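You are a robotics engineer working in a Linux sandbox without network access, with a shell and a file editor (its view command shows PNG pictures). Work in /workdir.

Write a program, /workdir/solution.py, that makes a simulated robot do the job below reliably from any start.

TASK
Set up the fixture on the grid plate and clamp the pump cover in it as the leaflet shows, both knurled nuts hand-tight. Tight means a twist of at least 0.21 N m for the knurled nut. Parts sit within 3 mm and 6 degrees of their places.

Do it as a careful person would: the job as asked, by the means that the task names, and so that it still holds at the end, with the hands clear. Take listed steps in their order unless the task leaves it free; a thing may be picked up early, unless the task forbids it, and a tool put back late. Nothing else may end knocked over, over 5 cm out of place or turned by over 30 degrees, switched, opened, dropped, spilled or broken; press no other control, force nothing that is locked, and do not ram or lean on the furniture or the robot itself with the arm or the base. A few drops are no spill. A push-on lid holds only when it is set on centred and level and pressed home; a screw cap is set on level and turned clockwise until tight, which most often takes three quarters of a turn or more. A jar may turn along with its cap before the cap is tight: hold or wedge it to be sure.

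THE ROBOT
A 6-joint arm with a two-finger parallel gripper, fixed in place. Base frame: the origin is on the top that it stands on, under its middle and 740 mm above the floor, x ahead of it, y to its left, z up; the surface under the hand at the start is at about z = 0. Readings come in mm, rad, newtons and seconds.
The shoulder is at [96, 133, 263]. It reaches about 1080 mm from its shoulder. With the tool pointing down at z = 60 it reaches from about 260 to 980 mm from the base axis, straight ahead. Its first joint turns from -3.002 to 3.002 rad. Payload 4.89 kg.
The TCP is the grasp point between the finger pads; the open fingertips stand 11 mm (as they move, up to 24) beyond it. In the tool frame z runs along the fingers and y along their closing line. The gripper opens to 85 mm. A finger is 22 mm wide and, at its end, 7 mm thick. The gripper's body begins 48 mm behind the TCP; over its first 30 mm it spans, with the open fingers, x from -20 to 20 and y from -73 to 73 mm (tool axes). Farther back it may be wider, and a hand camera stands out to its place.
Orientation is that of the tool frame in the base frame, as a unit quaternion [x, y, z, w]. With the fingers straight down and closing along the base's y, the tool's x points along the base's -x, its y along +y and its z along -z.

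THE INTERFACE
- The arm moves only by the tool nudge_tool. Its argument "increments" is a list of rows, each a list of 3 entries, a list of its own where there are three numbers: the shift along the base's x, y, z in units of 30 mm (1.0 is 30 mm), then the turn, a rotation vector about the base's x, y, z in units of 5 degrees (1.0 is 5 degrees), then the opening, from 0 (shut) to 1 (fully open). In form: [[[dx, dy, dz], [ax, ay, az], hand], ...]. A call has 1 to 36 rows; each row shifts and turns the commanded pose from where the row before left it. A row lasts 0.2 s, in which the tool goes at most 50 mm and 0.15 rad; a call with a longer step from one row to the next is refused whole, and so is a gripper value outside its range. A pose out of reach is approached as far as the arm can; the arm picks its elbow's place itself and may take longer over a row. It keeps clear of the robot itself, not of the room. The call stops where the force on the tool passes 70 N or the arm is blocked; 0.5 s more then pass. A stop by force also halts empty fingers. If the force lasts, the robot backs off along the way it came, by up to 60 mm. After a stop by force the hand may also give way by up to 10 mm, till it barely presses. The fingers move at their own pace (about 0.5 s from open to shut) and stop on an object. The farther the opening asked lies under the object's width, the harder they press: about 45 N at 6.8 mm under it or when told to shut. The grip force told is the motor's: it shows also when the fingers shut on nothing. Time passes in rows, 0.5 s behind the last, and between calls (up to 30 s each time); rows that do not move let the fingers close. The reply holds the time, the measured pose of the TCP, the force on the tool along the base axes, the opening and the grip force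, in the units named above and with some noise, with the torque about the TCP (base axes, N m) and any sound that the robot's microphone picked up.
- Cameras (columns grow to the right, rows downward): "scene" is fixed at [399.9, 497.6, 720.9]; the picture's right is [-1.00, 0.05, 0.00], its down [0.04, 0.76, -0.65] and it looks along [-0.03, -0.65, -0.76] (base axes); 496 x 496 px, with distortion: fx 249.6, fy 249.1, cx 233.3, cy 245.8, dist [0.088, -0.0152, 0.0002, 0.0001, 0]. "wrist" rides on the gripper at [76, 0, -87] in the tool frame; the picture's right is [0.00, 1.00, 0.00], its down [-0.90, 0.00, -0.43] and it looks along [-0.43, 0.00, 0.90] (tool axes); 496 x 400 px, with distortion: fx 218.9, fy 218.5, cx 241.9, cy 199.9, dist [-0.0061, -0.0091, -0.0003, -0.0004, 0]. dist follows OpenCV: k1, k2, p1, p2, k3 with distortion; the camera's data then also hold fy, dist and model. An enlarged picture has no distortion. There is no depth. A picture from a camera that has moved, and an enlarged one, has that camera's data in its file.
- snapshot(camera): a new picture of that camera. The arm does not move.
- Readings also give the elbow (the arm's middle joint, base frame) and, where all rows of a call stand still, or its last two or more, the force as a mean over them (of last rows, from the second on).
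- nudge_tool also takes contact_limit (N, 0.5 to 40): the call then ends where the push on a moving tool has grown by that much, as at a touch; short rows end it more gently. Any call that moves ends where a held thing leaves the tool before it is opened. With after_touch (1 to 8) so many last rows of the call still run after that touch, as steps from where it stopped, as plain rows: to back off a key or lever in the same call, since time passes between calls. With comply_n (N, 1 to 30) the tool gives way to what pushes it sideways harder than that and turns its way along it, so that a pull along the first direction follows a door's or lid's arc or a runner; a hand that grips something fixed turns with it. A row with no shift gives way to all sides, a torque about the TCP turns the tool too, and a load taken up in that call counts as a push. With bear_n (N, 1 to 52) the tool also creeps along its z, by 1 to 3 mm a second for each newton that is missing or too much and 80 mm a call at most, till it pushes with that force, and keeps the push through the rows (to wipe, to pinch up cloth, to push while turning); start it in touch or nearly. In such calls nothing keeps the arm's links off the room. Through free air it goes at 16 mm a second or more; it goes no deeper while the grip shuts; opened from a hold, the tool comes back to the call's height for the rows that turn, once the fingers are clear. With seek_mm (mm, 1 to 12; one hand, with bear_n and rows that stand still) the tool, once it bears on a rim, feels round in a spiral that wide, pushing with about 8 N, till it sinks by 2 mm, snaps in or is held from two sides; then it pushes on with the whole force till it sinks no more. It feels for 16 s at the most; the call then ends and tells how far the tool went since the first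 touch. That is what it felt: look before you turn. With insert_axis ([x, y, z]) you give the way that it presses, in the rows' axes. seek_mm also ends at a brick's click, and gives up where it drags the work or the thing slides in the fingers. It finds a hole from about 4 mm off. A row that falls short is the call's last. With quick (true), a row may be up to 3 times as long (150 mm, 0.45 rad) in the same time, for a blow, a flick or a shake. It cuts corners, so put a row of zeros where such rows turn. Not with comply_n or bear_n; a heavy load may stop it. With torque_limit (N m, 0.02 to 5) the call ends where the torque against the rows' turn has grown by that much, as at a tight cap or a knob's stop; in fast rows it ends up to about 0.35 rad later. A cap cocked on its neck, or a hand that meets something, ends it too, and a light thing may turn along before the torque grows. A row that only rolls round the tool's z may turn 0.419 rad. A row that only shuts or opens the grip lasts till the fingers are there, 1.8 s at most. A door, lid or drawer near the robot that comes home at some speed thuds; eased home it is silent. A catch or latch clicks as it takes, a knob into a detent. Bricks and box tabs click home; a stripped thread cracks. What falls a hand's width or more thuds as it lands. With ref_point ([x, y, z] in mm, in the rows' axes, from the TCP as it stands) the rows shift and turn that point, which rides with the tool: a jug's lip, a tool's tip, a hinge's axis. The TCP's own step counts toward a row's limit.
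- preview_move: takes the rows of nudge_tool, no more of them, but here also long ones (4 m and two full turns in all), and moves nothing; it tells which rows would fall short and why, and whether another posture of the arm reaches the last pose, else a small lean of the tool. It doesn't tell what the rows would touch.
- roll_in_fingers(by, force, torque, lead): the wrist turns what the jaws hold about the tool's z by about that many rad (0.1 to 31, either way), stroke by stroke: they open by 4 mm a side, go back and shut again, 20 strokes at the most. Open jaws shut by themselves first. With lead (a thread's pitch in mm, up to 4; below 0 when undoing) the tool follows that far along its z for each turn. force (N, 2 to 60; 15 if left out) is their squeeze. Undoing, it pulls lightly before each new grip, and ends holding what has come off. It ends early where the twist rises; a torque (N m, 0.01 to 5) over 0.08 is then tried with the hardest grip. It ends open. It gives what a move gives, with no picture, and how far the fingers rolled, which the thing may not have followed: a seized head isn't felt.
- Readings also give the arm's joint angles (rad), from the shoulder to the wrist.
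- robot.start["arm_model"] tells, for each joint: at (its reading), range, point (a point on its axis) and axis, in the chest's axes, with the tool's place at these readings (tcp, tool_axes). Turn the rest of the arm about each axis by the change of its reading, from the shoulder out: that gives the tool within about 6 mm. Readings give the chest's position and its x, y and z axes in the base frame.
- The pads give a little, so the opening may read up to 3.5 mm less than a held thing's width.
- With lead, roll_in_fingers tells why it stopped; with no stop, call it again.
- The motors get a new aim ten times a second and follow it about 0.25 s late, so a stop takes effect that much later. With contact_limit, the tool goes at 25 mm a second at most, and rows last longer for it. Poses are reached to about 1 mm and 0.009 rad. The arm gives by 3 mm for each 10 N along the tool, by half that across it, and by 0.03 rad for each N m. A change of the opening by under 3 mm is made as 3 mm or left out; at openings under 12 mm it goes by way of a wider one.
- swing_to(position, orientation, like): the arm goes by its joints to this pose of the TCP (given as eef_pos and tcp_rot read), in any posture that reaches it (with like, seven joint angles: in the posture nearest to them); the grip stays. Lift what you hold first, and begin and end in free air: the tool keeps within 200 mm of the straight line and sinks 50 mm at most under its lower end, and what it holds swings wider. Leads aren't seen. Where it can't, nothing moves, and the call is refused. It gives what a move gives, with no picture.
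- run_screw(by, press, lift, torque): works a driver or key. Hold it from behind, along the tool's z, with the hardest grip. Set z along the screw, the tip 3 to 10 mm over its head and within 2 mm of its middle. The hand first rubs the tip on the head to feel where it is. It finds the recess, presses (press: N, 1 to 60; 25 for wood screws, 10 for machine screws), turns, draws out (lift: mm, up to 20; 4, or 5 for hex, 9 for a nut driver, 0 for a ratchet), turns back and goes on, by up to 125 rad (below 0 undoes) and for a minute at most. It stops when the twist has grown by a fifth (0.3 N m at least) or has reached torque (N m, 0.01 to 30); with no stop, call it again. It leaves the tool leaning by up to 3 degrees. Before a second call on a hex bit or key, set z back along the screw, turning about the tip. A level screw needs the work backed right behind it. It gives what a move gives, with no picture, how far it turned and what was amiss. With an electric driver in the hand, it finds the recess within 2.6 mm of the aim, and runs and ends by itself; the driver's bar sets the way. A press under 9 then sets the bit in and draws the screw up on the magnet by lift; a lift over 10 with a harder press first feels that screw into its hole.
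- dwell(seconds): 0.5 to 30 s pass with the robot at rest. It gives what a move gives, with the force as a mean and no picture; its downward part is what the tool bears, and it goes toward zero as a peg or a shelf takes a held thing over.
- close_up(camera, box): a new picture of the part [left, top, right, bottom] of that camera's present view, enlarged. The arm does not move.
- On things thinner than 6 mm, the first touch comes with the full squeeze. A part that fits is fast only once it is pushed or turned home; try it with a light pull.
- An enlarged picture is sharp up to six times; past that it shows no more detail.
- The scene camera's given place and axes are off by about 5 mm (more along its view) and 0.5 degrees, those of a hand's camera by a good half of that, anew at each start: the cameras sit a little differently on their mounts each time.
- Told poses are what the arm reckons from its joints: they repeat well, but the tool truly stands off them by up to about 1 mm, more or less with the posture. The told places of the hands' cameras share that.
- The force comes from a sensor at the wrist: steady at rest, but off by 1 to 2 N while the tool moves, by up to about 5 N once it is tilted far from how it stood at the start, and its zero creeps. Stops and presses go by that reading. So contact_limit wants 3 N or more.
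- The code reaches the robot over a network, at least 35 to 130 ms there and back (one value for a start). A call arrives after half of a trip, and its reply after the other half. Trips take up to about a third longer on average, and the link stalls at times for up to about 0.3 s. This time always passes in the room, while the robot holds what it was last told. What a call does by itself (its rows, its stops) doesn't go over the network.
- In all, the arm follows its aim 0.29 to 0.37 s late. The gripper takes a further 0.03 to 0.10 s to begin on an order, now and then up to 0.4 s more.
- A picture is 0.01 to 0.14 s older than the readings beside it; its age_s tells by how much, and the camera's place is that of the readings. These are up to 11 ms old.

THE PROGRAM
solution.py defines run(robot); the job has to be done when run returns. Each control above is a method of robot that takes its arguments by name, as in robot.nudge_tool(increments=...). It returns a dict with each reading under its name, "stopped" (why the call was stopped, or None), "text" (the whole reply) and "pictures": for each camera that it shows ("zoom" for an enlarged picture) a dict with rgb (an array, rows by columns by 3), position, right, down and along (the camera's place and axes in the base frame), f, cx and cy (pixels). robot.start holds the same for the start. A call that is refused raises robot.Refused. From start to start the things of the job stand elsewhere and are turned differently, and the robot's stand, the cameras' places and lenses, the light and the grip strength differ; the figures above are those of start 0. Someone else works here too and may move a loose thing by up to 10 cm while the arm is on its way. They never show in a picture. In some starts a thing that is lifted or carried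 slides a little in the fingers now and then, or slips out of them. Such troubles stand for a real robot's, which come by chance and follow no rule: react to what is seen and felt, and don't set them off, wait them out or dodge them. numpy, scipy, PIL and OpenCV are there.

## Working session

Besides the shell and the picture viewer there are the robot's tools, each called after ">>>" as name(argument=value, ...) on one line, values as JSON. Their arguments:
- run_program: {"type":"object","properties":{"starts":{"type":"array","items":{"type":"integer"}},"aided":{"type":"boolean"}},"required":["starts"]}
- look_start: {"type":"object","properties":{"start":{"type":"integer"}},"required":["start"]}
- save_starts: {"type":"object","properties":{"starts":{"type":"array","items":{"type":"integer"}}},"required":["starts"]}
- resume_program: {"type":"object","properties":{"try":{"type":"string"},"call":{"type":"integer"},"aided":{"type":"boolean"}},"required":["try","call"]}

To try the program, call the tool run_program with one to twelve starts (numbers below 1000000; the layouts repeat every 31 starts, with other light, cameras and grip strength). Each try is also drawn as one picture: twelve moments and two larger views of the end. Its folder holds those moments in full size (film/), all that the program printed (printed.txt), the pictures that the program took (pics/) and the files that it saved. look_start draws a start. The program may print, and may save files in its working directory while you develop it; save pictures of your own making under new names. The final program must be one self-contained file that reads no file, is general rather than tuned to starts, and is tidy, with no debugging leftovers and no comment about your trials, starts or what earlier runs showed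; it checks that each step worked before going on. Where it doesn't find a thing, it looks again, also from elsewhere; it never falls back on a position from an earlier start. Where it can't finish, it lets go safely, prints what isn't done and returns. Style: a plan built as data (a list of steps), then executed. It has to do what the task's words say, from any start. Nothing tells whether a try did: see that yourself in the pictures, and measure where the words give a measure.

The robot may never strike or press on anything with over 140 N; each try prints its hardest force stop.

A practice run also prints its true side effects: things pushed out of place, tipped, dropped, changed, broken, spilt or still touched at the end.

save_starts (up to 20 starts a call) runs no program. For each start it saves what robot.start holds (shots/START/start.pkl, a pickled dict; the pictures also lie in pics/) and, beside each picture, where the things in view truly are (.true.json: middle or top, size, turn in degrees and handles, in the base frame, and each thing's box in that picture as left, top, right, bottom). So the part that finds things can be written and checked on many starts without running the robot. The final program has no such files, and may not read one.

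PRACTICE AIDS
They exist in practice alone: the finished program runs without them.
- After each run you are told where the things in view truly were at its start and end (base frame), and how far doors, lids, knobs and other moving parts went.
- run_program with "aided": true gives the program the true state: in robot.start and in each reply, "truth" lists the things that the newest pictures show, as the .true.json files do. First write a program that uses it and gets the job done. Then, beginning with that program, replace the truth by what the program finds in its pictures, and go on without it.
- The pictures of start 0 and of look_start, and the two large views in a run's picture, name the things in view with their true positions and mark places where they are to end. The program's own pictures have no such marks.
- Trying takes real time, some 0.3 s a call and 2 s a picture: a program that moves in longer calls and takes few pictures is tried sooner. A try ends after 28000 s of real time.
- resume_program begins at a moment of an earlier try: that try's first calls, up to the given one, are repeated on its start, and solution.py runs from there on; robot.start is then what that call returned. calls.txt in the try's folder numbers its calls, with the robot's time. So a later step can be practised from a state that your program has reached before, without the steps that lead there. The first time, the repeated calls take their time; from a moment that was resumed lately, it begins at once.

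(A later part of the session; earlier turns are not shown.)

```bash
cd /workdir; cat src/30_arm.py src/40_eye.py
```

```text
# ---------------------------------------------------------------- the arm

FULL_OPENING = 85.0


def fingertip(opening):
    """How far the fingertips stand beyond the TCP: they move on an arc."""
    return np.sqrt(57.15 ** 2 - (opening / 2 - 4.9) ** 2) - 32.6


def hand_boxes(opening):
    """Boxes (low, high) in the tool's frame round the +y half of the hand, fingers first."""
    tip, y = fingertip(opening), opening / 2
    return np.array([[(-11, y, tip - 16), (11, y + 8, tip)],
                     [(-11, y, tip - 38), (11, y + 16, tip - 16)],
                     [(-20, y, tip - 72), (20, y + 32, tip - 38)],
                     [(-20, 0, -100), (20, 70, -45)],
                     [(-45, 0, -200), (45, 45, -70)],
                     [(40, 0, -122), (100, 18, -80)],
                     [(-66, 0, -122), (-38, 22, -72)]])


def hand_corners(opening):
    """The corners of the hand's boxes, those of the fingertips first."""
    return np.concatenate([lattice(*box.T) * (1, side, 1)
                           for box in hand_boxes(opening) for side in (1, -1)])


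def box_gap(points, boxes):
    """The least distance of the points from the boxes and their mirror images in y."""
    folded = np.c_[points[:, 0], np.abs(points[:, 1]), points[:, 2]][:, None]
    out = np.maximum(boxes[:, 0] - folded, folded - boxes[:, 1])
    gaps = np.linalg.norm(np.maximum(out, 0), axis=-1) + np.minimum(out.max(-1), 0)
    return gaps.min(initial=np.inf)


def rod_gap(points, start, end, radius):
    way = end - start
    along = np.clip((points - start) @ way / (way @ way), 0, 1)
    return np.linalg.norm(points - start - np.outer(along, way), axis=1).min(initial=np.inf) - radius


Posture = namedtuple("Posture", "pan roll rods")


class Arm:
    """The robot's controls, and the geometry of its links."""

    def __init__(self, robot):
        self.robot, self.state = robot, robot.start
        self.grip = self.state["opening"]
        model = robot.start["arm_model"]
        axes = np.array(robot.start["chest axes"])
        points = np.array(model["point"]) @ axes + robot.start["chest position"]
        tcp = np.array(model["tcp"]) @ axes + robot.start["chest position"]
        across, length = np.array(model["axis"][1]) @ axes, np.linalg.norm
        self.base = points[0]
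        self.offsets = (points[[3, 5]] - self.base) @ across
        self.upper = length(np.cross(points[3] - points[1], across))
        self.fore = length(points[4] - points[3])
        self.reach = (tcp - points[5]) @ (np.array(model["axis"][6]) @ axes)
        self.wrist = abs((tcp - points[5]) @ (np.array(model["axis"][5]) @ axes))
        self.roll_limit = model["range"][6][1] - 0.05

    def call(self, control, **arguments):
        try:
            self.state = getattr(self.robot, control)(**arguments)
        except self.robot.Refused as refusal:
            raise Trouble(f"the robot refused: {refusal}") from refusal
        if DEBUG:
            s = self.state
            log('     ', control.replace('nudge_tool', '>'), {k: v for k, v in arguments.items() if k != 'increments'} or '', s['time'], s['eef_pos'], s['contact_force'], s['opening'], (s['stopped'] or '').split(';')[0], [l for l in s['text'].split('\n') if not l.startswith(('time','eef','tcp','contact_f','ft_t','opening','finger_f','joint','elbow','chest','stopped'))] or '')
        return self.state

    @property
    def at(self):
        return pose(self.state["eef_pos"], Rotation.from_quat(self.state["tcp_rot"]).as_rotvec())

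    @property
    def opening(self):
        return self.state["opening"]

    def posture(self, tool):
        """How the arm stands with the tool at that pose, or None if it can't."""
        knuckle = tool[:3, 3] - self.reach * tool[:3, 2]
        x, y, _ = knuckle - self.base
        if np.hypot(x, y) < self.offsets[1] + 60:
            return None
        pan = np.arctan2(y, x) - np.arcsin(self.offsets[1] / np.hypot(x, y))
        across = np.array([-np.sin(pan), np.cos(pan), 0])
        ahead = unit(np.cross(tool[:3, 2], across))
        wrist = knuckle - self.wrist * ahead
        fore_end = wrist - (self.offsets[1] - self.offsets[0]) * across
        shoulder = self.base + self.offsets[0] * across
        span = np.linalg.norm(fore_end - shoulder)
        if not 170 < span < self.upper + self.fore - 8:
            return None
        along = (span ** 2 + self.upper ** 2 - self.fore ** 2) / (2 * span)
        way = (fore_end - shoulder) / span
        elbow = shoulder + along * way + np.sqrt(self.upper ** 2 - along ** 2) * np.cross(way, across)
        roll = np.arctan2(ahead @ tool[:3, 1], -ahead @ tool[:3, 0])
        rods = [(elbow, fore_end, 44), (fore_end - 22 * across, wrist, 46),
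                (wrist - 20 * ahead, knuckle, 46),
                (knuckle - 20 * tool[:3, 2], knuckle + 100 * tool[:3, 2], 46)]
        return Posture(pan, roll, rods) if abs(roll) < self.roll_limit else None

    def path(self, goal, start=None, stride=40.0):
        """Poses on the straight way to goal, turning the way round that the wrist allows."""
        start = self.at if start is None else start
        leans = [swing(-UP, tool[:3, 2]) for tool in (start, goal)]
        yaws = [yaw_of(pose(turn=-lean) @ tool) + np.pi for lean, tool in zip(leans, (start, goal))]
        turn, before, after = wrap(yaws[1] - yaws[0]), self.posture(start), self.posture(goal)
        if after is None:
            raise Trouble("a pose is out of the arm's reach")
        if before is not None:
            allowed = wrap(after.pan - before.pan) - (after.roll - before.roll)
            turn = allowed + wrap(turn - allowed)
        way = goal[:3, 3] - start[:3, 3]
        angle = np.hypot(turn, np.linalg.norm(leans[1] - leans[0]))
        count = int(np.ceil(max(np.linalg.norm(way) / stride, angle / 0.13, 1)))
        return [pose(start[:3, 3] + t * way, leans[0] + t * (leans[1] - leans[0]))
                @ hand_pose((0, 0, 0), yaws[0] + t * turn) for t in np.linspace(0, 1, count + 1)]

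    def follow(self, poses, opening=None, **guard):
        """Go through the poses, a row for each. Tells whether it got there without a touch."""
        self.grip = self.grip if opening is None else opening
        rows = []
        for a, b in zip([self.at] + poses, poses):
            shift, turn = b[:3, 3] - a[:3, 3], rotvec(b @ inverse(a))
            count = int(max(np.linalg.norm(shift) / 48, np.linalg.norm(turn) / 0.145)) + 1
            rows += count * [[(shift / count / 30).tolist(), (turn / count / (5 * DEG)).tolist(),
                              self._hand()]]
        for start in range(0, len(rows), 36):
            stopped = self.call("nudge_tool", increments=rows[start:start + 36], **guard)["stopped"]
            if stopped and not (guard and "as was asked" in stopped):
                raise Trouble(stopped)
            if stopped:
                return False
        if np.linalg.norm(self.at[:3, 3] - poses[-1][:3, 3]) > 8:
            raise Trouble("the arm fell short of its goal")
        return True

    def go(self, goal, opening=None, stride=40.0, **guard):
        """Go straight to goal. Tells whether it got there without a touch."""
        return self.follow(self.path(goal, stride=stride)[1:], opening, **guard)

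    def aim(self, goal, tolerance):
        """A short move that is repeated while the joints' play leaves it off its goal."""
        for _ in range(3):
            off = inverse(goal) @ self.at
            if np.linalg.norm(off[:3, 3]) > tolerance or np.linalg.norm(rotvec(off)) > 0.015 * tolerance:
                self.go(goal, stride=20)

    def still(self, rows=1, opening=None, **guard):
        """Rows that stand still, to work the fingers or to press."""
        self.grip = self.grip if opening is None else opening
        return self.call("nudge_tool", increments=[[[0, 0, 0], [0, 0, 0], self._hand()]] * rows,
                         **guard)

    def _hand(self):
        return float(np.clip(self.grip / FULL_OPENING, 0, 1))


# ---------------------------------------------------------------- pictures

CLEAR_ROWS = 212  # the hand never shows in the rows of the wrist picture above this one
DIRECTIONS = 12

# log(red / green) and log(blue / green), counted from the table's, and how much they vary.
HUES = {"table": (0, 0, 0.045), "grey": (0.14, 0.13, 0.055), "brass": (0.33, -0.42, 0.13),
        "red": (1.0, -0.07, 0.27), "blue": (-0.17, 0.48, 0.13)}


def camera_pose(picture):
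    axes = np.transpose([picture[axis] for axis in ("right", "down", "along")])
    return pose(picture["position"], Rotation.from_matrix(axes).as_rotvec())


def disc(radius):
    return cv2.getStructuringElement(cv2.MORPH_ELLIPSE, (2 * int(round(radius)) + 1,) * 2)


class View:
    """An enlarged picture of the wrist camera, with the camera's and the tool's pose."""

    def __init__(self, picture, eye, opening, shrink=1):
        self.picture, self.eye, self.opening = picture, eye, opening
        self.told = camera_pose(picture)
        self.tool = self.told @ inverse(eye.mount)
        self.focal = picture["f"] / shrink
        self.centre = np.array([picture["cx"], picture["cy"]]) / shrink - 0.5
        self.rgb = cv2.resize(picture["rgb"].astype(np.float32), None, fx=1 / shrink,
                              fy=1 / shrink, interpolation=cv2.INTER_AREA)
        self.size = np.array(self.rgb.shape[1::-1])
        soft = cv2.GaussianBlur(np.sqrt((self.rgb + 2) / 255), (0, 0), 0.9)
        self.slopes = [cv2.Sobel(soft, -1, *order, scale=1 / 8) for order in ((1, 0), (0, 1))]
        self.grain = 0.002 + 2.5 * np.median(np.linalg.norm(self.slopes[0], axis=-1))
        self._shrunk = {}

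    def coarse(self, point):
        """The same view with about one and a half pixels to a mm at that point."""
        shrink = int(round(self.scale(point) / 1.5))
        if shrink > 1 and shrink not in self._shrunk:
            self._shrunk[shrink] = View(self.picture, self.eye, self.opening, shrink)
        return self._shrunk.get(shrink, self)

    @cached_property
    def paints(self):
        """For each colour, where the picture has it."""
        light = np.log(cv2.GaussianBlur(self.rgb, (0, 0), 0.8) + 6) - self.eye.table_light
        hue, level = light[..., ::2] - light[..., 1:2], light.mean(2)
        nearest = np.argmin([np.linalg.norm(hue - centre, axis=-1) / spread
                             for *centre, spread in HUES.values()], 0)
        paints = {name: nearest == index for index, name in enumerate(HUES)}
        black = paints["table"] & (level < -0.9)
        paints["table"] &= ~black
        paints["grey"] |= black
        paints["pale"] = paints["grey"] & (level > -0.6)
        return {name: mask.astype(np.float32) for name, mask in paints.items()}

    @cached_property
    def contrasts(self):
        """For each direction, where the picture has an edge across it."""
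        angles = np.arange(DIRECTIONS, dtype=np.float32) * np.pi / DIRECTIONS
        return [cv2.GaussianBlur(self._strength(*self.slopes, normal)[1], (0, 0), 0.8)
                for normal in np.c_[np.cos(angles), np.sin(angles)]]

    @property
    def camera(self):
        return self.told @ self.eye.correction

    def project(self, points):
        local = carry(inverse(self.camera), points)
        return local[..., :2] / np.maximum(local[..., 2:], 1) * self.focal + self.centre

    def ground(self, pixels, z):
        """Where the rays through these pixels meet the level z."""
        flat = (np.asarray(pixels, float) - self.centre) / self.focal
        rays = np.concatenate([flat, np.ones_like(flat[..., :1])], -1) @ self.camera[:3, :3].T
        origin = self.camera[:3, 3]
        return origin + rays * (z - origin[2]) / np.minimum(rays[..., 2:], -1e-3)

    def scale(self, point):
        """Pixels to a mm at that point."""
        return self.focal / carry(inverse(self.camera), point)[2]

    @staticmethod
    def sample(image, pixels):
        pixels = pixels.astype(np.float32)
        return cv2.remap(image, pixels[..., 0], pixels[..., 1], cv2.INTER_LINEAR,
                         borderMode=cv2.BORDER_REPLICATE)

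    def shows(self, points, margin=2):
        """Which points lie in the picture and not behind the hand."""
        points = np.asarray(points, float)
        pixels = self.project(points)
        inside = ((pixels > margin) & (pixels < self.size - 1 - margin)).all(-1)
        local = inverse(self.tool)
        origin = carry(local, self.camera[:3, 3])
        rays = (carry(local, points) - origin)[..., None, :] + 1e-9
        boxes = hand_boxes(self.opening + 2)[:4]
        boxes = np.concatenate([boxes, boxes * (1, -1, 1)])
        a, b = (boxes[:, 0] - origin) / rays, (boxes[:, 1] - origin) / rays
        enter, leave = np.minimum(a, b).max(-1), np.maximum(a, b).min(-1)
        return inside & ~((enter < leave) & (enter < 1) & (leave > 0)).any(-1)

    def outline(self, shape, at):
        """The shape's edges that this view shows, in the shape's frame."""
        edges = shape.edges(carry(inverse(at), self.camera[:3, 3]))
        return edges[self.shows(carry(at, edges[:, 0]))]

    def trace(self, edges, at):
        """The edges' pixels, and their normals in the picture."""
        pixels = self.project(carry(at, edges[:, 0]))
        along = unit(self.project(carry(at, edges[:, 0] + 0.1 * edges[:, 1])) - pixels)
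        return pixels, along @ [[0, 1], [-1, 0]]

    def _strength(self, dx, dy, normal):
        """From 0 to 1: how clearly these slopes are those of an edge with that normal."""
        nx, ny = normal[..., :1], normal[..., 1:]
        slope = np.maximum(np.linalg.norm(dx * nx + dy * ny, axis=-1)
                           - np.linalg.norm(dy * nx - dx * ny, axis=-1), 0)
        return slope, slope ** 2 / (slope ** 2 + self.grain ** 2)

    def snap(self, pixels, normals, reach):
        """The picture's edges near the pixels: how far along the normals, and how clear."""
        steps = np.linspace(-2.5, 2.5, 21) * reach
        probes = pixels[:, None] + steps[:, None] * normals[:, None]
        slope, clear = self._strength(*(self.sample(s, probes) for s in self.slopes),
                                      normals[:, None])
        near = np.exp(-0.5 * (steps / reach) ** 2)
        weight = (slope * clear) ** 1.5 * near + 1e-9
        return weight @ steps / weight.sum(1), (clear * near).max(1)

    def match(self, edges, at, shifts, paint=None, core=()):
        """For each shift of the pose: the share of the edges that fit, less where the
        points of the core don't have that paint."""
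        pixels, normals = self.trace(edges, at)
        middle = carry(at, edges[:, 0].mean(0))
        offsets = self.project(middle + shifts) - self.project(middle)
        low = offsets.min(0)
        size = np.ceil(offsets.max(0) - low).astype(int) + 2

        def mean(images, pixels):
            total = sum(cv2.getRectSubPix(image, size.tolist(), centre.tolist())
                        for image, centre in zip(images, pixels + low + (size - 1) / 2))
            return map_coordinates(total, (offsets - low).T[::-1], order=1) / len(pixels)

        sectors = np.round(np.arctan2(normals[:, 1], normals[:, 0]) / np.pi * DIRECTIONS)
        share = mean([self.contrasts[int(sector) % DIRECTIONS] for sector in sectors], pixels)
        if len(core):
            share *= np.minimum(mean(repeat(self.paints[paint]), self.project(core)) / 0.6, 1)
        return share

    def scores(self, kind, at, shifts):
        """How well a part fits at each shift of its pose, and how many of its edges show."""
        edges, core = self.outline(kind.shape, at), carry(at, kind.shape.core)
        if len(edges) < 12:
            return np.zeros(len(shifts)), 1e-9
        edges, shown = edges[::1 + len(edges) // 120], len(edges)
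        return self.match(edges, at, shifts, kind.colour, core[self.shows(core)]), shown

    def agreement(self, kind, at):
        """From 0 to 1: how well a part at that pose explains the picture."""
        edges, core = self.outline(kind.shape, at), carry(at, kind.shape.core)
        core = core[self.shows(core)]
        if len(edges) < 12 or not len(core):
            return 0.0
        painted = self.sample(self.coarse(core[0]).paints[kind.colour],
                              self.coarse(core[0]).project(core)[None]).mean()
        return self.snap(*self.trace(edges, at), 1.0)[1].mean() * min(painted / 0.6, 1)

    def detail(self, points):
        """How much fine print there is on a face, given as a plan of its points."""
        face = self.sample(np.log(self.rgb.mean(2) + 8), self.project(points))
        return np.median(np.abs(cv2.GaussianBlur(face, (0, 0), 1.5) - cv2.GaussianBlur(face, (0, 0), 6)))

    def blobs(self, kind, level, known):
        """Places at that level where there is a patch of the part's colour and about its
        size, outside the known clouds of points."""
        mask = self.paints[kind.colour].astype(np.uint8)
        scale = self.scale(self.ground(self.size / 2, level))
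        for cloud in known:
            cloud = cloud[carry(inverse(self.camera), cloud)[:, 2] > 20]
            if not len(cloud):
                continue
            pixels = np.clip(self.project(cloud), -5000, 5000).astype(np.int32)
            cv2.fillConvexPoly(mask, cv2.convexHull(pixels), 0)
        length, width = np.ptp(kind.shape.cloud, axis=0).max(), np.ptp(kind.shape.cloud[:, 1])
        outlines = cv2.findContours(mask, cv2.RETR_LIST, cv2.CHAIN_APPROX_SIMPLE)[0]
        for outline in outlines:
            if cv2.contourArea(outline) < (0.6 * width * scale) ** 2:
                cv2.fillPoly(mask, [outline], 1)
        solid = cv2.distanceTransform(mask, cv2.DIST_L2, 3) / scale
        spots = []
        for least in (0.12 * width, 0.3 * width):
            _, _, stats, centres = cv2.connectedComponentsWithStats((solid > least).astype(np.uint8))
            spots += [self.ground(centre, level) for (*_, area), centre in zip(stats[1:], centres[1:])
                      if (0.4 * width - 2 * least) * width < area / scale ** 2 < 2 * length * width]
        return [spot for spot in spots if self.shows(spot)]


def refine(views, shape, at, spread, axes=np.eye(3)):
    """Fit a shape's pose to the edges in the views.

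    spread: how far it may be off along and about the axes (columns), in mm and rad.
    """
    spread, change, centre, start = np.array(spread, float), np.zeros(6), carry(at, shape.middle), at

    def moved(change):
        step = change * spread
        return shifted(turned(start, axes @ step[3:], centre), axes @ step[:3])

    for reach in (3, 2, 2, 1.5, 1.2, 1.2):
        rows = [np.zeros((0, 8))]
        for view in views:
            edges = view.outline(shape, at)
            if len(edges) >= 12:
                pixels, normals = view.trace(edges, at)
                slopes = [((view.project(carry(moved(change + 0.01 * d), edges[:, 0])) - pixels)
                           * normals).sum(1) / 0.01 for d in np.eye(6)]
                rows.append(np.transpose([*view.snap(pixels, normals, reach), *slopes]))
        rows = np.concatenate(rows)
        offsets, clear, slopes, step = rows[:, 0], rows[:, 1], rows[:, 2:], np.zeros(6)
        for _ in range(3):
            weight = clear ** 2 / (1 + ((offsets - slopes @ step) / (0.6 * reach)) ** 2) / reach ** 2
            step = np.linalg.solve(slopes.T * weight @ slopes + np.eye(6),
                                   slopes.T * weight @ offsets - change)
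        change += step
        at = moved(change)
    return at


def seek(views, kind, guesses, shifts, spread, axes=np.eye(3), keep=3):
    """The pose, near a guess moved by one of the shifts, at which a part fits the views best.

    Gives its agreement and the pose.
    """
    rough, fitted = [], []
    for at in guesses:
        scores, weights = zip(*(view.coarse(at[:3, 3]).scores(kind, at, shifts) for view in views))
        total = np.average(scores, 0, weights) - 0.0005 * np.linalg.norm(shifts, axis=1)
        rough.append((total.max(), shifted(at, shifts[total.argmax()])))
    rough.sort(key=first, reverse=True)
    for score, at in rough[:keep]:
        if score > max(0.15, 0.8 * rough[0][0]):
            at = refine(views, kind.shape, at, spread, axes)
            fitted.append((np.mean([view.agreement(kind, at) for view in views]), at))
    return max(fitted, key=first, default=(0.0, guesses[0]))


class Eye:
    """The wrist camera."""

    def __init__(self, arm):
        self.arm = arm
        picture = arm.robot.start["pictures"]["wrist"]
        self.mount = inverse(arm.at) @ camera_pose(picture)
        self.correction = np.eye(4)
        self.table_light = None
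        self.focal, self.centre = picture["f"], np.array([picture["cx"], picture["cy"]])
        self.size = np.array(picture["rgb"].shape[1::-1], float)

    def shoot(self, low, high):
        box = np.r_[np.maximum(low, 0), np.minimum(high, self.size)]
        reply = self.arm.robot.close_up(camera="wrist", box=box.round().astype(int).tolist())
        view = View(reply["pictures"]["zoom"], self, self.arm.opening)
        if DEBUG:
            keep_view(view, reply)
        return view

    def look(self, points, margin):
        """A picture of the points and so many mm round them."""
        local = carry(inverse(self.arm.at @ self.mount @ self.correction), np.atleast_2d(points))
        depth = np.maximum(local[:, 2:], 30)
        pixels, pad = local[:, :2] / depth * self.focal + self.centre, margin * self.focal / depth
        low = np.clip((pixels - pad).min(0), 0, self.size - 1)
        high = np.clip((pixels + pad).max(0), 0, self.size - 1)
        half = self.size / 2 * np.clip(((high - low) / self.size).max(), 1 / 6, 1)
        middle = np.clip((low + high) / 2, half, self.size - half)
        return self.shoot(middle - half, middle + half)

    def take_table_colour(self, view, plate):
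        """Colours are judged against that of the table round the plate."""
        around = lattice(within(200, 5), within(110, 5), [-PLATE_THICK])
        around = carry(plate, around[(np.abs(around[:, :2]) > (170, 85)).any(1)])
        colours = view.sample(view.rgb, view.project(around[view.shows(around)])[None])[0]
        self.table_light = np.median(np.log(colours + 6), 0)

    def stand(self, point, yaw, distance, slant=0.0, lean=0.0):
        """The tool's pose that has point at that distance, slant off the fingers' direction."""
        tool = hand_pose((0, 0, 0), yaw, lean)
        ray = tool[:3, :3] @ (-np.sin(slant), 0, np.cos(slant))
        return shifted(tool, point - distance * ray - carry(tool, self.mount[:3, 3]))

    def calibrate(self, views, plate, top):
        """Correct the camera's mount by views of the plate, whose top is at z = top.

        Gives the plate's pose and the share of the holes' rims that fits.
        """
        def place(x):
            self.correction = pose(x[:3], x[3:6] / 300)
            return upright((x[6], x[7], top), x[8] / 100)

        x = np.r_[np.zeros(6), plate[:2, 3], 100 * yaw_of(plate)]
        for reach in (0, 3, 2, 1.5, 1.2, 1.2, 1.2):
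            plate, seen = place(x), []
            for view in views:
                rims = GRID_RIMS[view.shows(carry(plate, GRID_RIMS[:, 0]))]
                pixels, normals = view.trace(rims, plate)
                if reach:
                    offsets, clear = view.snap(pixels, normals, reach)
                else:
                    shifts = lattice(within(14, 0.5), within(14, 0.5), [0])
                    shift = shifts[view.match(rims, plate, shifts).argmax()]
                    moved = view.project(carry(plate, rims[:, 0]) + shift) - pixels
                    offsets, clear = (moved * normals).sum(1), np.ones(len(rims))
                seen.append((view, rims[:, 0], pixels, normals, offsets, clear))

            def misfit(x):
                plate = place(x)
                return np.concatenate([x[:6] / 3] + [
                    clear * (((view.project(carry(plate, points)) - pixels) * normals).sum(1) - offsets)
                    for view, points, pixels, normals, offsets, clear in seen])

            x = least_squares(misfit, x, loss="soft_l1", f_scale=0.5 * reach or 3, max_nfev=8).x
        return place(x), np.concatenate([entry[-1] for entry in seen]).mean()


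def best_stamp(layers, step, turn):
    """The cell and the yaw at which points, laid on plans with x down the rows, score most.

    layers: pairs of a plan and its points. The score is the product of the layers' means.
    """
    margin = int(max(np.linalg.norm(points, axis=1).max() for _, points in layers) / step) + 2
    padded = [np.pad(plan.astype(np.float32), margin) for plan, _ in layers]
    (rows, columns), best = layers[0][0].shape, ((0, 0), 0.0, 0.0)
    for yaw in np.arange(0, turn, 1.5 * DEG):
        total = 1.0
        for plan, (_, points) in zip(padded, layers):
            cells = np.round(carry(upright((0, 0, 0), yaw), points) / step).astype(int) + margin
            total = total * sum(plan[i:i + rows, j:j + columns] for i, j, _ in cells) / len(cells)
        if total.max() > best[2]:
            best = (np.unravel_index(total.argmax(), total.shape), yaw, total.max())
    return best


def find_grid(view, z, step=2.0):
    """The pose at which the plate's holes fit the picture best, and the share that is there."""
    corners = view.ground([(0, 0), (view.size[0], 0), view.size, (0, view.size[1])], z)[:, :2]
    below = view.camera[:2, 3]
    low, high = np.maximum(corners.min(0), below - 550), np.minimum(corners.max(0), below + 550)
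    x, y = np.meshgrid(*(np.arange(a, b, step) for a, b in zip(low, high)), indexing="ij")
    pixels = view.project(np.dstack([x, y, np.full_like(x, z)]))
    light = np.log(view.sample(view.rgb.mean(2), pixels) + 8)
    around = cv2.morphologyEx(light, cv2.MORPH_CLOSE, np.ones((int(18 / step),) * 2))
    dark = np.minimum(cv2.GaussianBlur(around - light, (0, 0), 1.0) / 0.5, 1)
    dark *= ((pixels > 0) & (pixels < view.size)).all(-1)
    spots = np.maximum(dark - 2 * cv2.blur(dark, (int(40 / step),) * 2) + 0.2, 0) * (dark > 0.3)
    cell, yaw, share = best_stamp([(spots, GRID)], step, np.pi)
    return upright((x[cell], y[cell], z), yaw), share


class Ground:
    """A plan of the table round the plate, made from views."""

    STEP = 4
    BLOCK_HEIGHT = 25

    def __init__(self, views, plate):
        steps = within(680, self.STEP)
        cells = plate[:3, 3] + lattice(steps, steps, [-PLATE_THICK])
        self.cells = cells.reshape(len(steps), len(steps), 3)
        self.on_plate = PLATE.contains(carry(inverse(plate), self.cells + UP), -8)
        self.bare = self._painted(views, 0, "table")
        self.pale = self._painted(views, 0, "pale")
        self.solid = (self._painted(views, 0, "grey", "brass") & ~self.bare
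                      & ~self._painted(views, self.BLOCK_HEIGHT, "table"))

    def _painted(self, views, height, *paints):
        """The cells that, at that height, have one of these paints in some view."""
        painted = np.zeros(self.cells.shape[:2], bool)
        for view in views:
            pixels = view.project(self.cells + height * UP)
            hit = view.sample(sum(view.paints[paint] for paint in paints), pixels) > 0.5
            hit &= ((pixels > 0) & (pixels < view.size)).all(-1)
            painted[hit] |= view.shows(self.cells[hit] + height * UP)
        return painted

    def leaflet(self):
        """The leaflet's pose and how well it fits: a straight edge between paper and table."""
        half = LEAFLET_WIDTH / 2
        before = lattice(within(half, 20), [-5], [0])
        beside = lattice([-half - 20, -half - 6, half + 6, half + 20], [-5, 8], [0])
        behind = lattice(np.linspace(5 - half, half - 5, 16), [5, 50], [0])
        cell, yaw, share = best_stamp([(self.bare, np.r_[before, beside]),
                                       (self.pale & ~self.bare & ~self.on_plate, behind)],
                                      self.STEP, 2 * np.pi)
        return upright(self.cells[cell], yaw), share

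    def blocks(self, things):
        """Points on the tops of broad things other than these, such as the rack."""
        solid = (self.solid & ~self.on_plate & (self._room(things) > 5)).astype(np.uint8)
        broad = cv2.dilate(cv2.erode(solid, disc(22 / self.STEP)), disc(32 / self.STEP))
        return self.cells[(solid & broad) > 0] + self.BLOCK_HEIGHT * UP

    def _room(self, things):
        clouds = np.concatenate([thing.cloud[::3, :2] for thing in things] + [[(1e6, 1e6)]])
        return KDTree(clouds).query(self.cells[..., :2], distance_upper_bound=200)[0]

    def clearings(self, things, base, near):
        """A few places with much bare table round them, in easy reach and not far from near."""
        room = self.STEP * cv2.distanceTransform(self.bare.astype(np.uint8), cv2.DIST_L2, 3)
        merit = (np.minimum(np.minimum(room, self._room(things)), 100) - 0.08 * apart(self.cells, near)
                 - 0.3 * np.maximum(np.abs(apart(self.cells, base) - 520) - 100, 0))
        merit[np.minimum(room, self._room(things)) < 45] = -np.inf
        for _ in range(3):
            if merit.max() > -np.inf:
                spot = self.cells[np.unravel_index(merit.argmax(), merit.shape)]
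                merit[apart(self.cells, spot) < 120] = -np.inf
                yield spot
```

```bash
cd /workdir; cat src/45_cell.py src/48_room.py
```

```text
# ---------------------------------------------------------------- what stands where


class Cell:
    """What is known of the workplace."""

    def __init__(self, plate):
        self.plate = plate
        self.ground = None
        self.leaflet = np.zeros((0, 3))
        self.furniture = np.zeros((0, 3))
        self.things = []

    @property
    def table(self):
        return self.plate[2, 3] - PLATE_THICK

    def plate_clouds(self):
        clouds = [PLATE.cloud, PLATE_TABS.cloud] + [STUD.cloud + stud for stud in STUDS]
        return [carry(self.plate, cloud) for cloud in clouds]

    def obstacles(self, but=None):
        """Points on all that stands on the table, the leaflet apart."""
        return np.concatenate([self.furniture, *self.plate_clouds()]
                              + [thing.cloud for thing in self.things if thing is not but])

    def missing(self):
        return Counter(step.kind for step in PLAN) - Counter(thing.name for thing in self.things)

    def blobs(self, views, name):
        """Places where the views show an unexplained patch like such a part."""
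        kind, spots = KINDS[name], []
        known = [self.leaflet] + [t.cloud for t in self.things if t.kind.colour == kind.colour]
        known += self.plate_clouds() if kind.colour == "grey" else []
        for view in views:
            for spot in view.blobs(kind, self.table + 14, known):
                if all(apart(spot, other) > 14 for other in spots):
                    spots.append(spot)
        return spots

    def examine(self, views, name, spot, fallen, reach=20):
        """The agreement and the pose of such a part within reach of the spot."""
        kind = KINDS[name]
        views = [view for view in views
                 if view.shows(spot + lattice([-12, 12], [-12, 12], [0, 20])).mean() > 0.7]
        views = sorted(views, key=lambda view: apart(view.camera[:3, 3], spot))[:3]
        if not views:
            return 0.0, upright(spot)
        rise = PEG_SHOULDER if name == "thick washer" else 0
        if fallen:
            obstacles = self.obstacles()
            below = obstacles[apart(obstacles, spot) < reach + np.ptp(kind.shape.cloud[:, 0]) / 2]
            rise = max(rise, below[:, 2].max(initial=0) - self.table)
        guesses = []
        for tilt in kind.rests if fallen else [0]:
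            turn, step = (kind.repeat, 5 * DEG) if kind.repeat else (2 * np.pi, 15 * DEG)
            for yaw, level in product(np.arange(0, turn, step) if kind.repeat or tilt % 180 else [0],
                                      np.arange(0, rise + 1, 25) + min(rise / 2, 12)):
                guesses.append(kind.shape.resting(tipped(spot, yaw, tilt * DEG),
                                                  np.r_[spot[:2], self.table + level]))
        shifts = lattice(within(reach), within(reach), within(min(rise / 2, 12), 1.75))
        loose = 1.0 if fallen and rise else 0.02
        spread = (2, 2, 2 if rise else 0.3, 0.2 * loose, 0.2 * loose, 0.1)
        score, at = seek(views, kind, guesses, shifts, spread)
        return score, self.settled(kind, at)

    def settled(self, kind, at):
        """The pose, put exactly on the table, a peg or the plate if it nearly lies so."""
        if not kind.repeat:
            at = tipped(at[:3, 3], np.arctan2(at[1, 2], at[0, 2]), tilt_of(at))
        tilt = min(np.radians(kind.rests), key=lambda rest: abs(rest - tilt_of(at)))
        middle, yaw = carry(at, kind.shape.middle), np.arctan2(-at[0, 1], at[1, 1])
        for level in (0, PEG_SHOULDER, PLATE_THICK):
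            flat = kind.shape.resting(tipped(middle, yaw, tilt),
                                      np.r_[middle[:2], self.table + level])
            if (abs(tilt - tilt_of(at)) < 7 * DEG
                    and abs(carry(flat, kind.shape.middle)[2] - middle[2]) < 2.5):
                return flat
        return at

    def is_free(self, thing):
        """Whether the thing would stand clear of the studs and of the other parts."""
        core = carry(thing.at, thing.shape.core)
        others = [(other.shape, other.at) for other in self.things if other is not thing]
        others += [(STUD, self.plate @ pose(stud)) for stud in STUDS]
        return not any(shape.contains(carry(inverse(at), core)).mean() > 0.1
                       or thing.shape.contains(carry(inverse(thing.at) @ at, shape.core)).mean() > 0.1
                       for shape, at in others)


# ---------------------------------------------------------------- holds and ways

MOST_LEAN = 56 * DEG
ROUND = np.arange(24) * 15 * DEG
TURNS = [(yaw, lean, hand_pose((0, 0, 0), yaw, lean))
         for yaw in ROUND for lean in within(145, 5) * DEG]

# Where a part is to go: into its seat, or else down on the table at that tilt.
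Goal = namedtuple("Goal", "place yaws tilt is_seat")
# hold: the tool's pose in the part's frame; opening: that of the fingers before the grip.
Grasp = namedtuple("Grasp", "merit thing hold opening goal")


def bite(kind, turn, grip, floors):
    """The hold with that turn that takes most of the part between the fingers, and how much.

    floors: the planes (normal, level) of the part's frame that the fingertips stay above.
    """
    axes, band = turn[:3, :3], lattice([grip], [0], np.arange(*kind.band, 0.5) + 0.25)
    offsets = lattice(within(12), [0], within(12, 0.4))
    tips = band.mean(0) + offsets @ axes.T
    allowed = np.all([tips @ normal - np.abs(normal @ axes) @ (11, kind.width / 2 + 12, 0) > level
                      for normal, level in floors], 0)
    local = (band - tips[:, None]) @ axes
    length = 0.5 * ((np.abs(local[..., 0]) < 9) & (local[..., 2] < 0)).sum(1) * allowed
    best = np.argmax(np.minimum(length, 22) - 0.2 * np.abs(offsets[:, 0]) - 0.05 * offsets[:, 2])
    return pose(tips[best]) @ turn @ pose(-fingertip(kind.width) * UP), length[best]


def floor_of(kind, up):
    """The plane on which a part lies when that direction of its frame points up."""
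    return (UP, kind.floor) if up[2] > 0.99 else (up, (kind.shape.cloud @ up).min() + 1.5)


def comfort(gap):
    """What a gap round the hand is worth: the first mm count most."""
    return 5 * np.sqrt(min(gap, 10)) if gap > 0 else -np.inf


class Room:
    """The room that the arm has among the things, one of them left out."""

    def __init__(self, arm, cell, but=None):
        self.arm, self.cell = arm, cell
        self.points = cell.obstacles(but)
        self.tree = KDTree(self.points[:, :2])

    def gap(self, tool, opening, load=None, under=1.0):
        """The least gap round the arm and its load, not counting what is that far under them."""
        posture = self.arm.posture(tool)
        if posture is None:
            return -np.inf
        heights = carry(tool, hand_corners(opening))[:, 2] - self.cell.table
        solids, lowest = [(tool, hand_boxes(opening))], heights.min()
        if load:
            solids.append((tool @ load.held, load.shape.box))
            lowest = min(lowest, carry(tool @ load.held, load.shape.cloud)[:, 2].min() - self.cell.table)
        near = self.points[self.tree.query_ball_point(tool[:2, 3], 190)]
        near = near[near[:, 2] > self.cell.table + lowest - under]
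        leaflet = self.cell.leaflet
        gaps = [heights[48:].min() - 6, lowest if lowest < under - 1 else np.inf]
        for at, boxes in solids:
            gaps += [box_gap(carry(inverse(at), near), boxes),
                     box_gap(carry(inverse(at), leaflet), boxes) - 10]
        for start, end, radius in posture.rods:
            low = min(start[2], end[2]) - radius - self.cell.table
            gaps += [low - 15, rod_gap(leaflet, start, end, radius) - 10]
            if low < 100:
                gaps.append(rod_gap(self.points, start, end, radius) - 10)
        return min(gaps)

    def way(self, goal, opening, load):
        """Poses from above the tool to above goal, as low as a safe gap allows.

        The empty hand keeps above the height of the parts; a load is carried low and slowly.
        """
        stride, margin, least = (20, 12, 0) if load else (40, 14, 105)
        poses, lifts = self.arm.path(goal, stride=stride), []
        for tool in poses:
            start = max(self.cell.table + least - tool[2, 3], 0)
            lifts.append(next((lift for lift in np.arange(start, 300, 6) if self.gap(
                shifted(tool, lift * UP), opening, load, margin + 1) > margin), None))
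        if None in lifts:
            raise Trouble("there is no free way for the arm")
        steps = np.abs(np.subtract.outer(*2 * [np.arange(len(poses))]))
        lifts = (np.array(lifts) - 0.7 * stride * np.maximum(steps - 1, 0)).max(1)
        return [shifted(tool, lift * UP) for tool, lift in zip(poses, lifts)]

    def placing(self, kind, held, goal, near):
        """The merit of the best pose at the goal for a part held so, and that pose.

        near: a pose of the tool from which the wrist should not have to turn far.
        """
        spin = 0 if kind.repeat else np.arctan2(-held[1, 0], held[1, 1])
        roll, options, best = self.arm.posture(near), [], (-np.inf, None)
        for yaw, tilt in product(goal.yaws, {goal.tilt, -goal.tilt}):
            at = tipped(goal.place, yaw, tilt) @ upright((0, 0, 0), -spin)
            at = at if goal.is_seat else kind.shape.resting(at, goal.place)
            tool = at @ inverse(held)
            posture = self.arm.posture(tool)
            if posture and -tool[2, 2] > np.cos(MOST_LEAN + 10 * DEG):
                cost = (0.3 * abs(posture.roll - (roll.roll if roll else 0))
                        + 3 * max(abs(posture.roll) - 2, 0))
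                options.append((cost, at, tool))
        for cost, at, tool in sorted(options, key=first):
            if comfort(10) - cost > best[0] and self.arm.posture(shifted(tool, 90 * UP)):
                best = max(best, (comfort(self.gap(tool, kind.width + 8)) - cost, at), key=first)
        return best

    def grasp(self, thing, goal, straight, refused):
        """The best grasp that takes the thing to the goal; straight: only along its axis."""
        kind, up = thing.kind, thing.at[2, :3]
        options, best = [], Grasp(-np.inf, thing, None, None, goal)
        for (yaw, lean, turn), tilt, grip in product(TURNS, {goal.tilt, -goal.tilt}, kind.grips):
            leans = np.array([np.arccos(np.clip(-up @ turn[:3, 2], -1, 1)), abs(lean + tilt)])
            square = len(kind.grips) == 1 or abs(np.sin(yaw)) < 0.01
            if leans.max() < MOST_LEAN and square and not (straight and lean):
                options.append(((14 * leans + 8 * leans ** 2).sum() + 0.08 * abs(grip),
                                turn, grip, tipped((0, 0, 0), yaw, -tilt)[:3, 2]))
        for cost, turn, grip, up_at_goal in sorted(options, key=first):
            if 2 * comfort(10) + min(np.ptp(kind.band), 8) - cost < best.merit + 1:
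                break
            floors = [floor_of(kind, up), floor_of(kind, up_at_goal)]
            if goal.is_seat and up[2] < 0.7:
                floors[1] = (UP, kind.floor - 6)
            hold, length = bite(kind, turn, grip, floors)
            tool = thing.at @ hold
            if (length < 3 or not self.arm.posture(shifted(tool, 90 * UP))
                    or any(np.abs(tool - other)[:3].dot((10, 10, 10, 0.2)).max() < 4 for other in refused)):
                continue
            gap = self.gap(tool, kind.width + 6)
            merit = comfort(gap) + min(length, 8) - cost
            if merit + comfort(10) > best.merit:
                merit += self.placing(kind, inverse(hold), goal, tool)[0]
                merit -= 0.4 * abs(self.arm.posture(tool).roll)
                opening = kind.width + np.clip(gap + 4, 6, 14)
                best = max(best, Grasp(merit, thing, hold, opening, goal), key=first)
        return best
```

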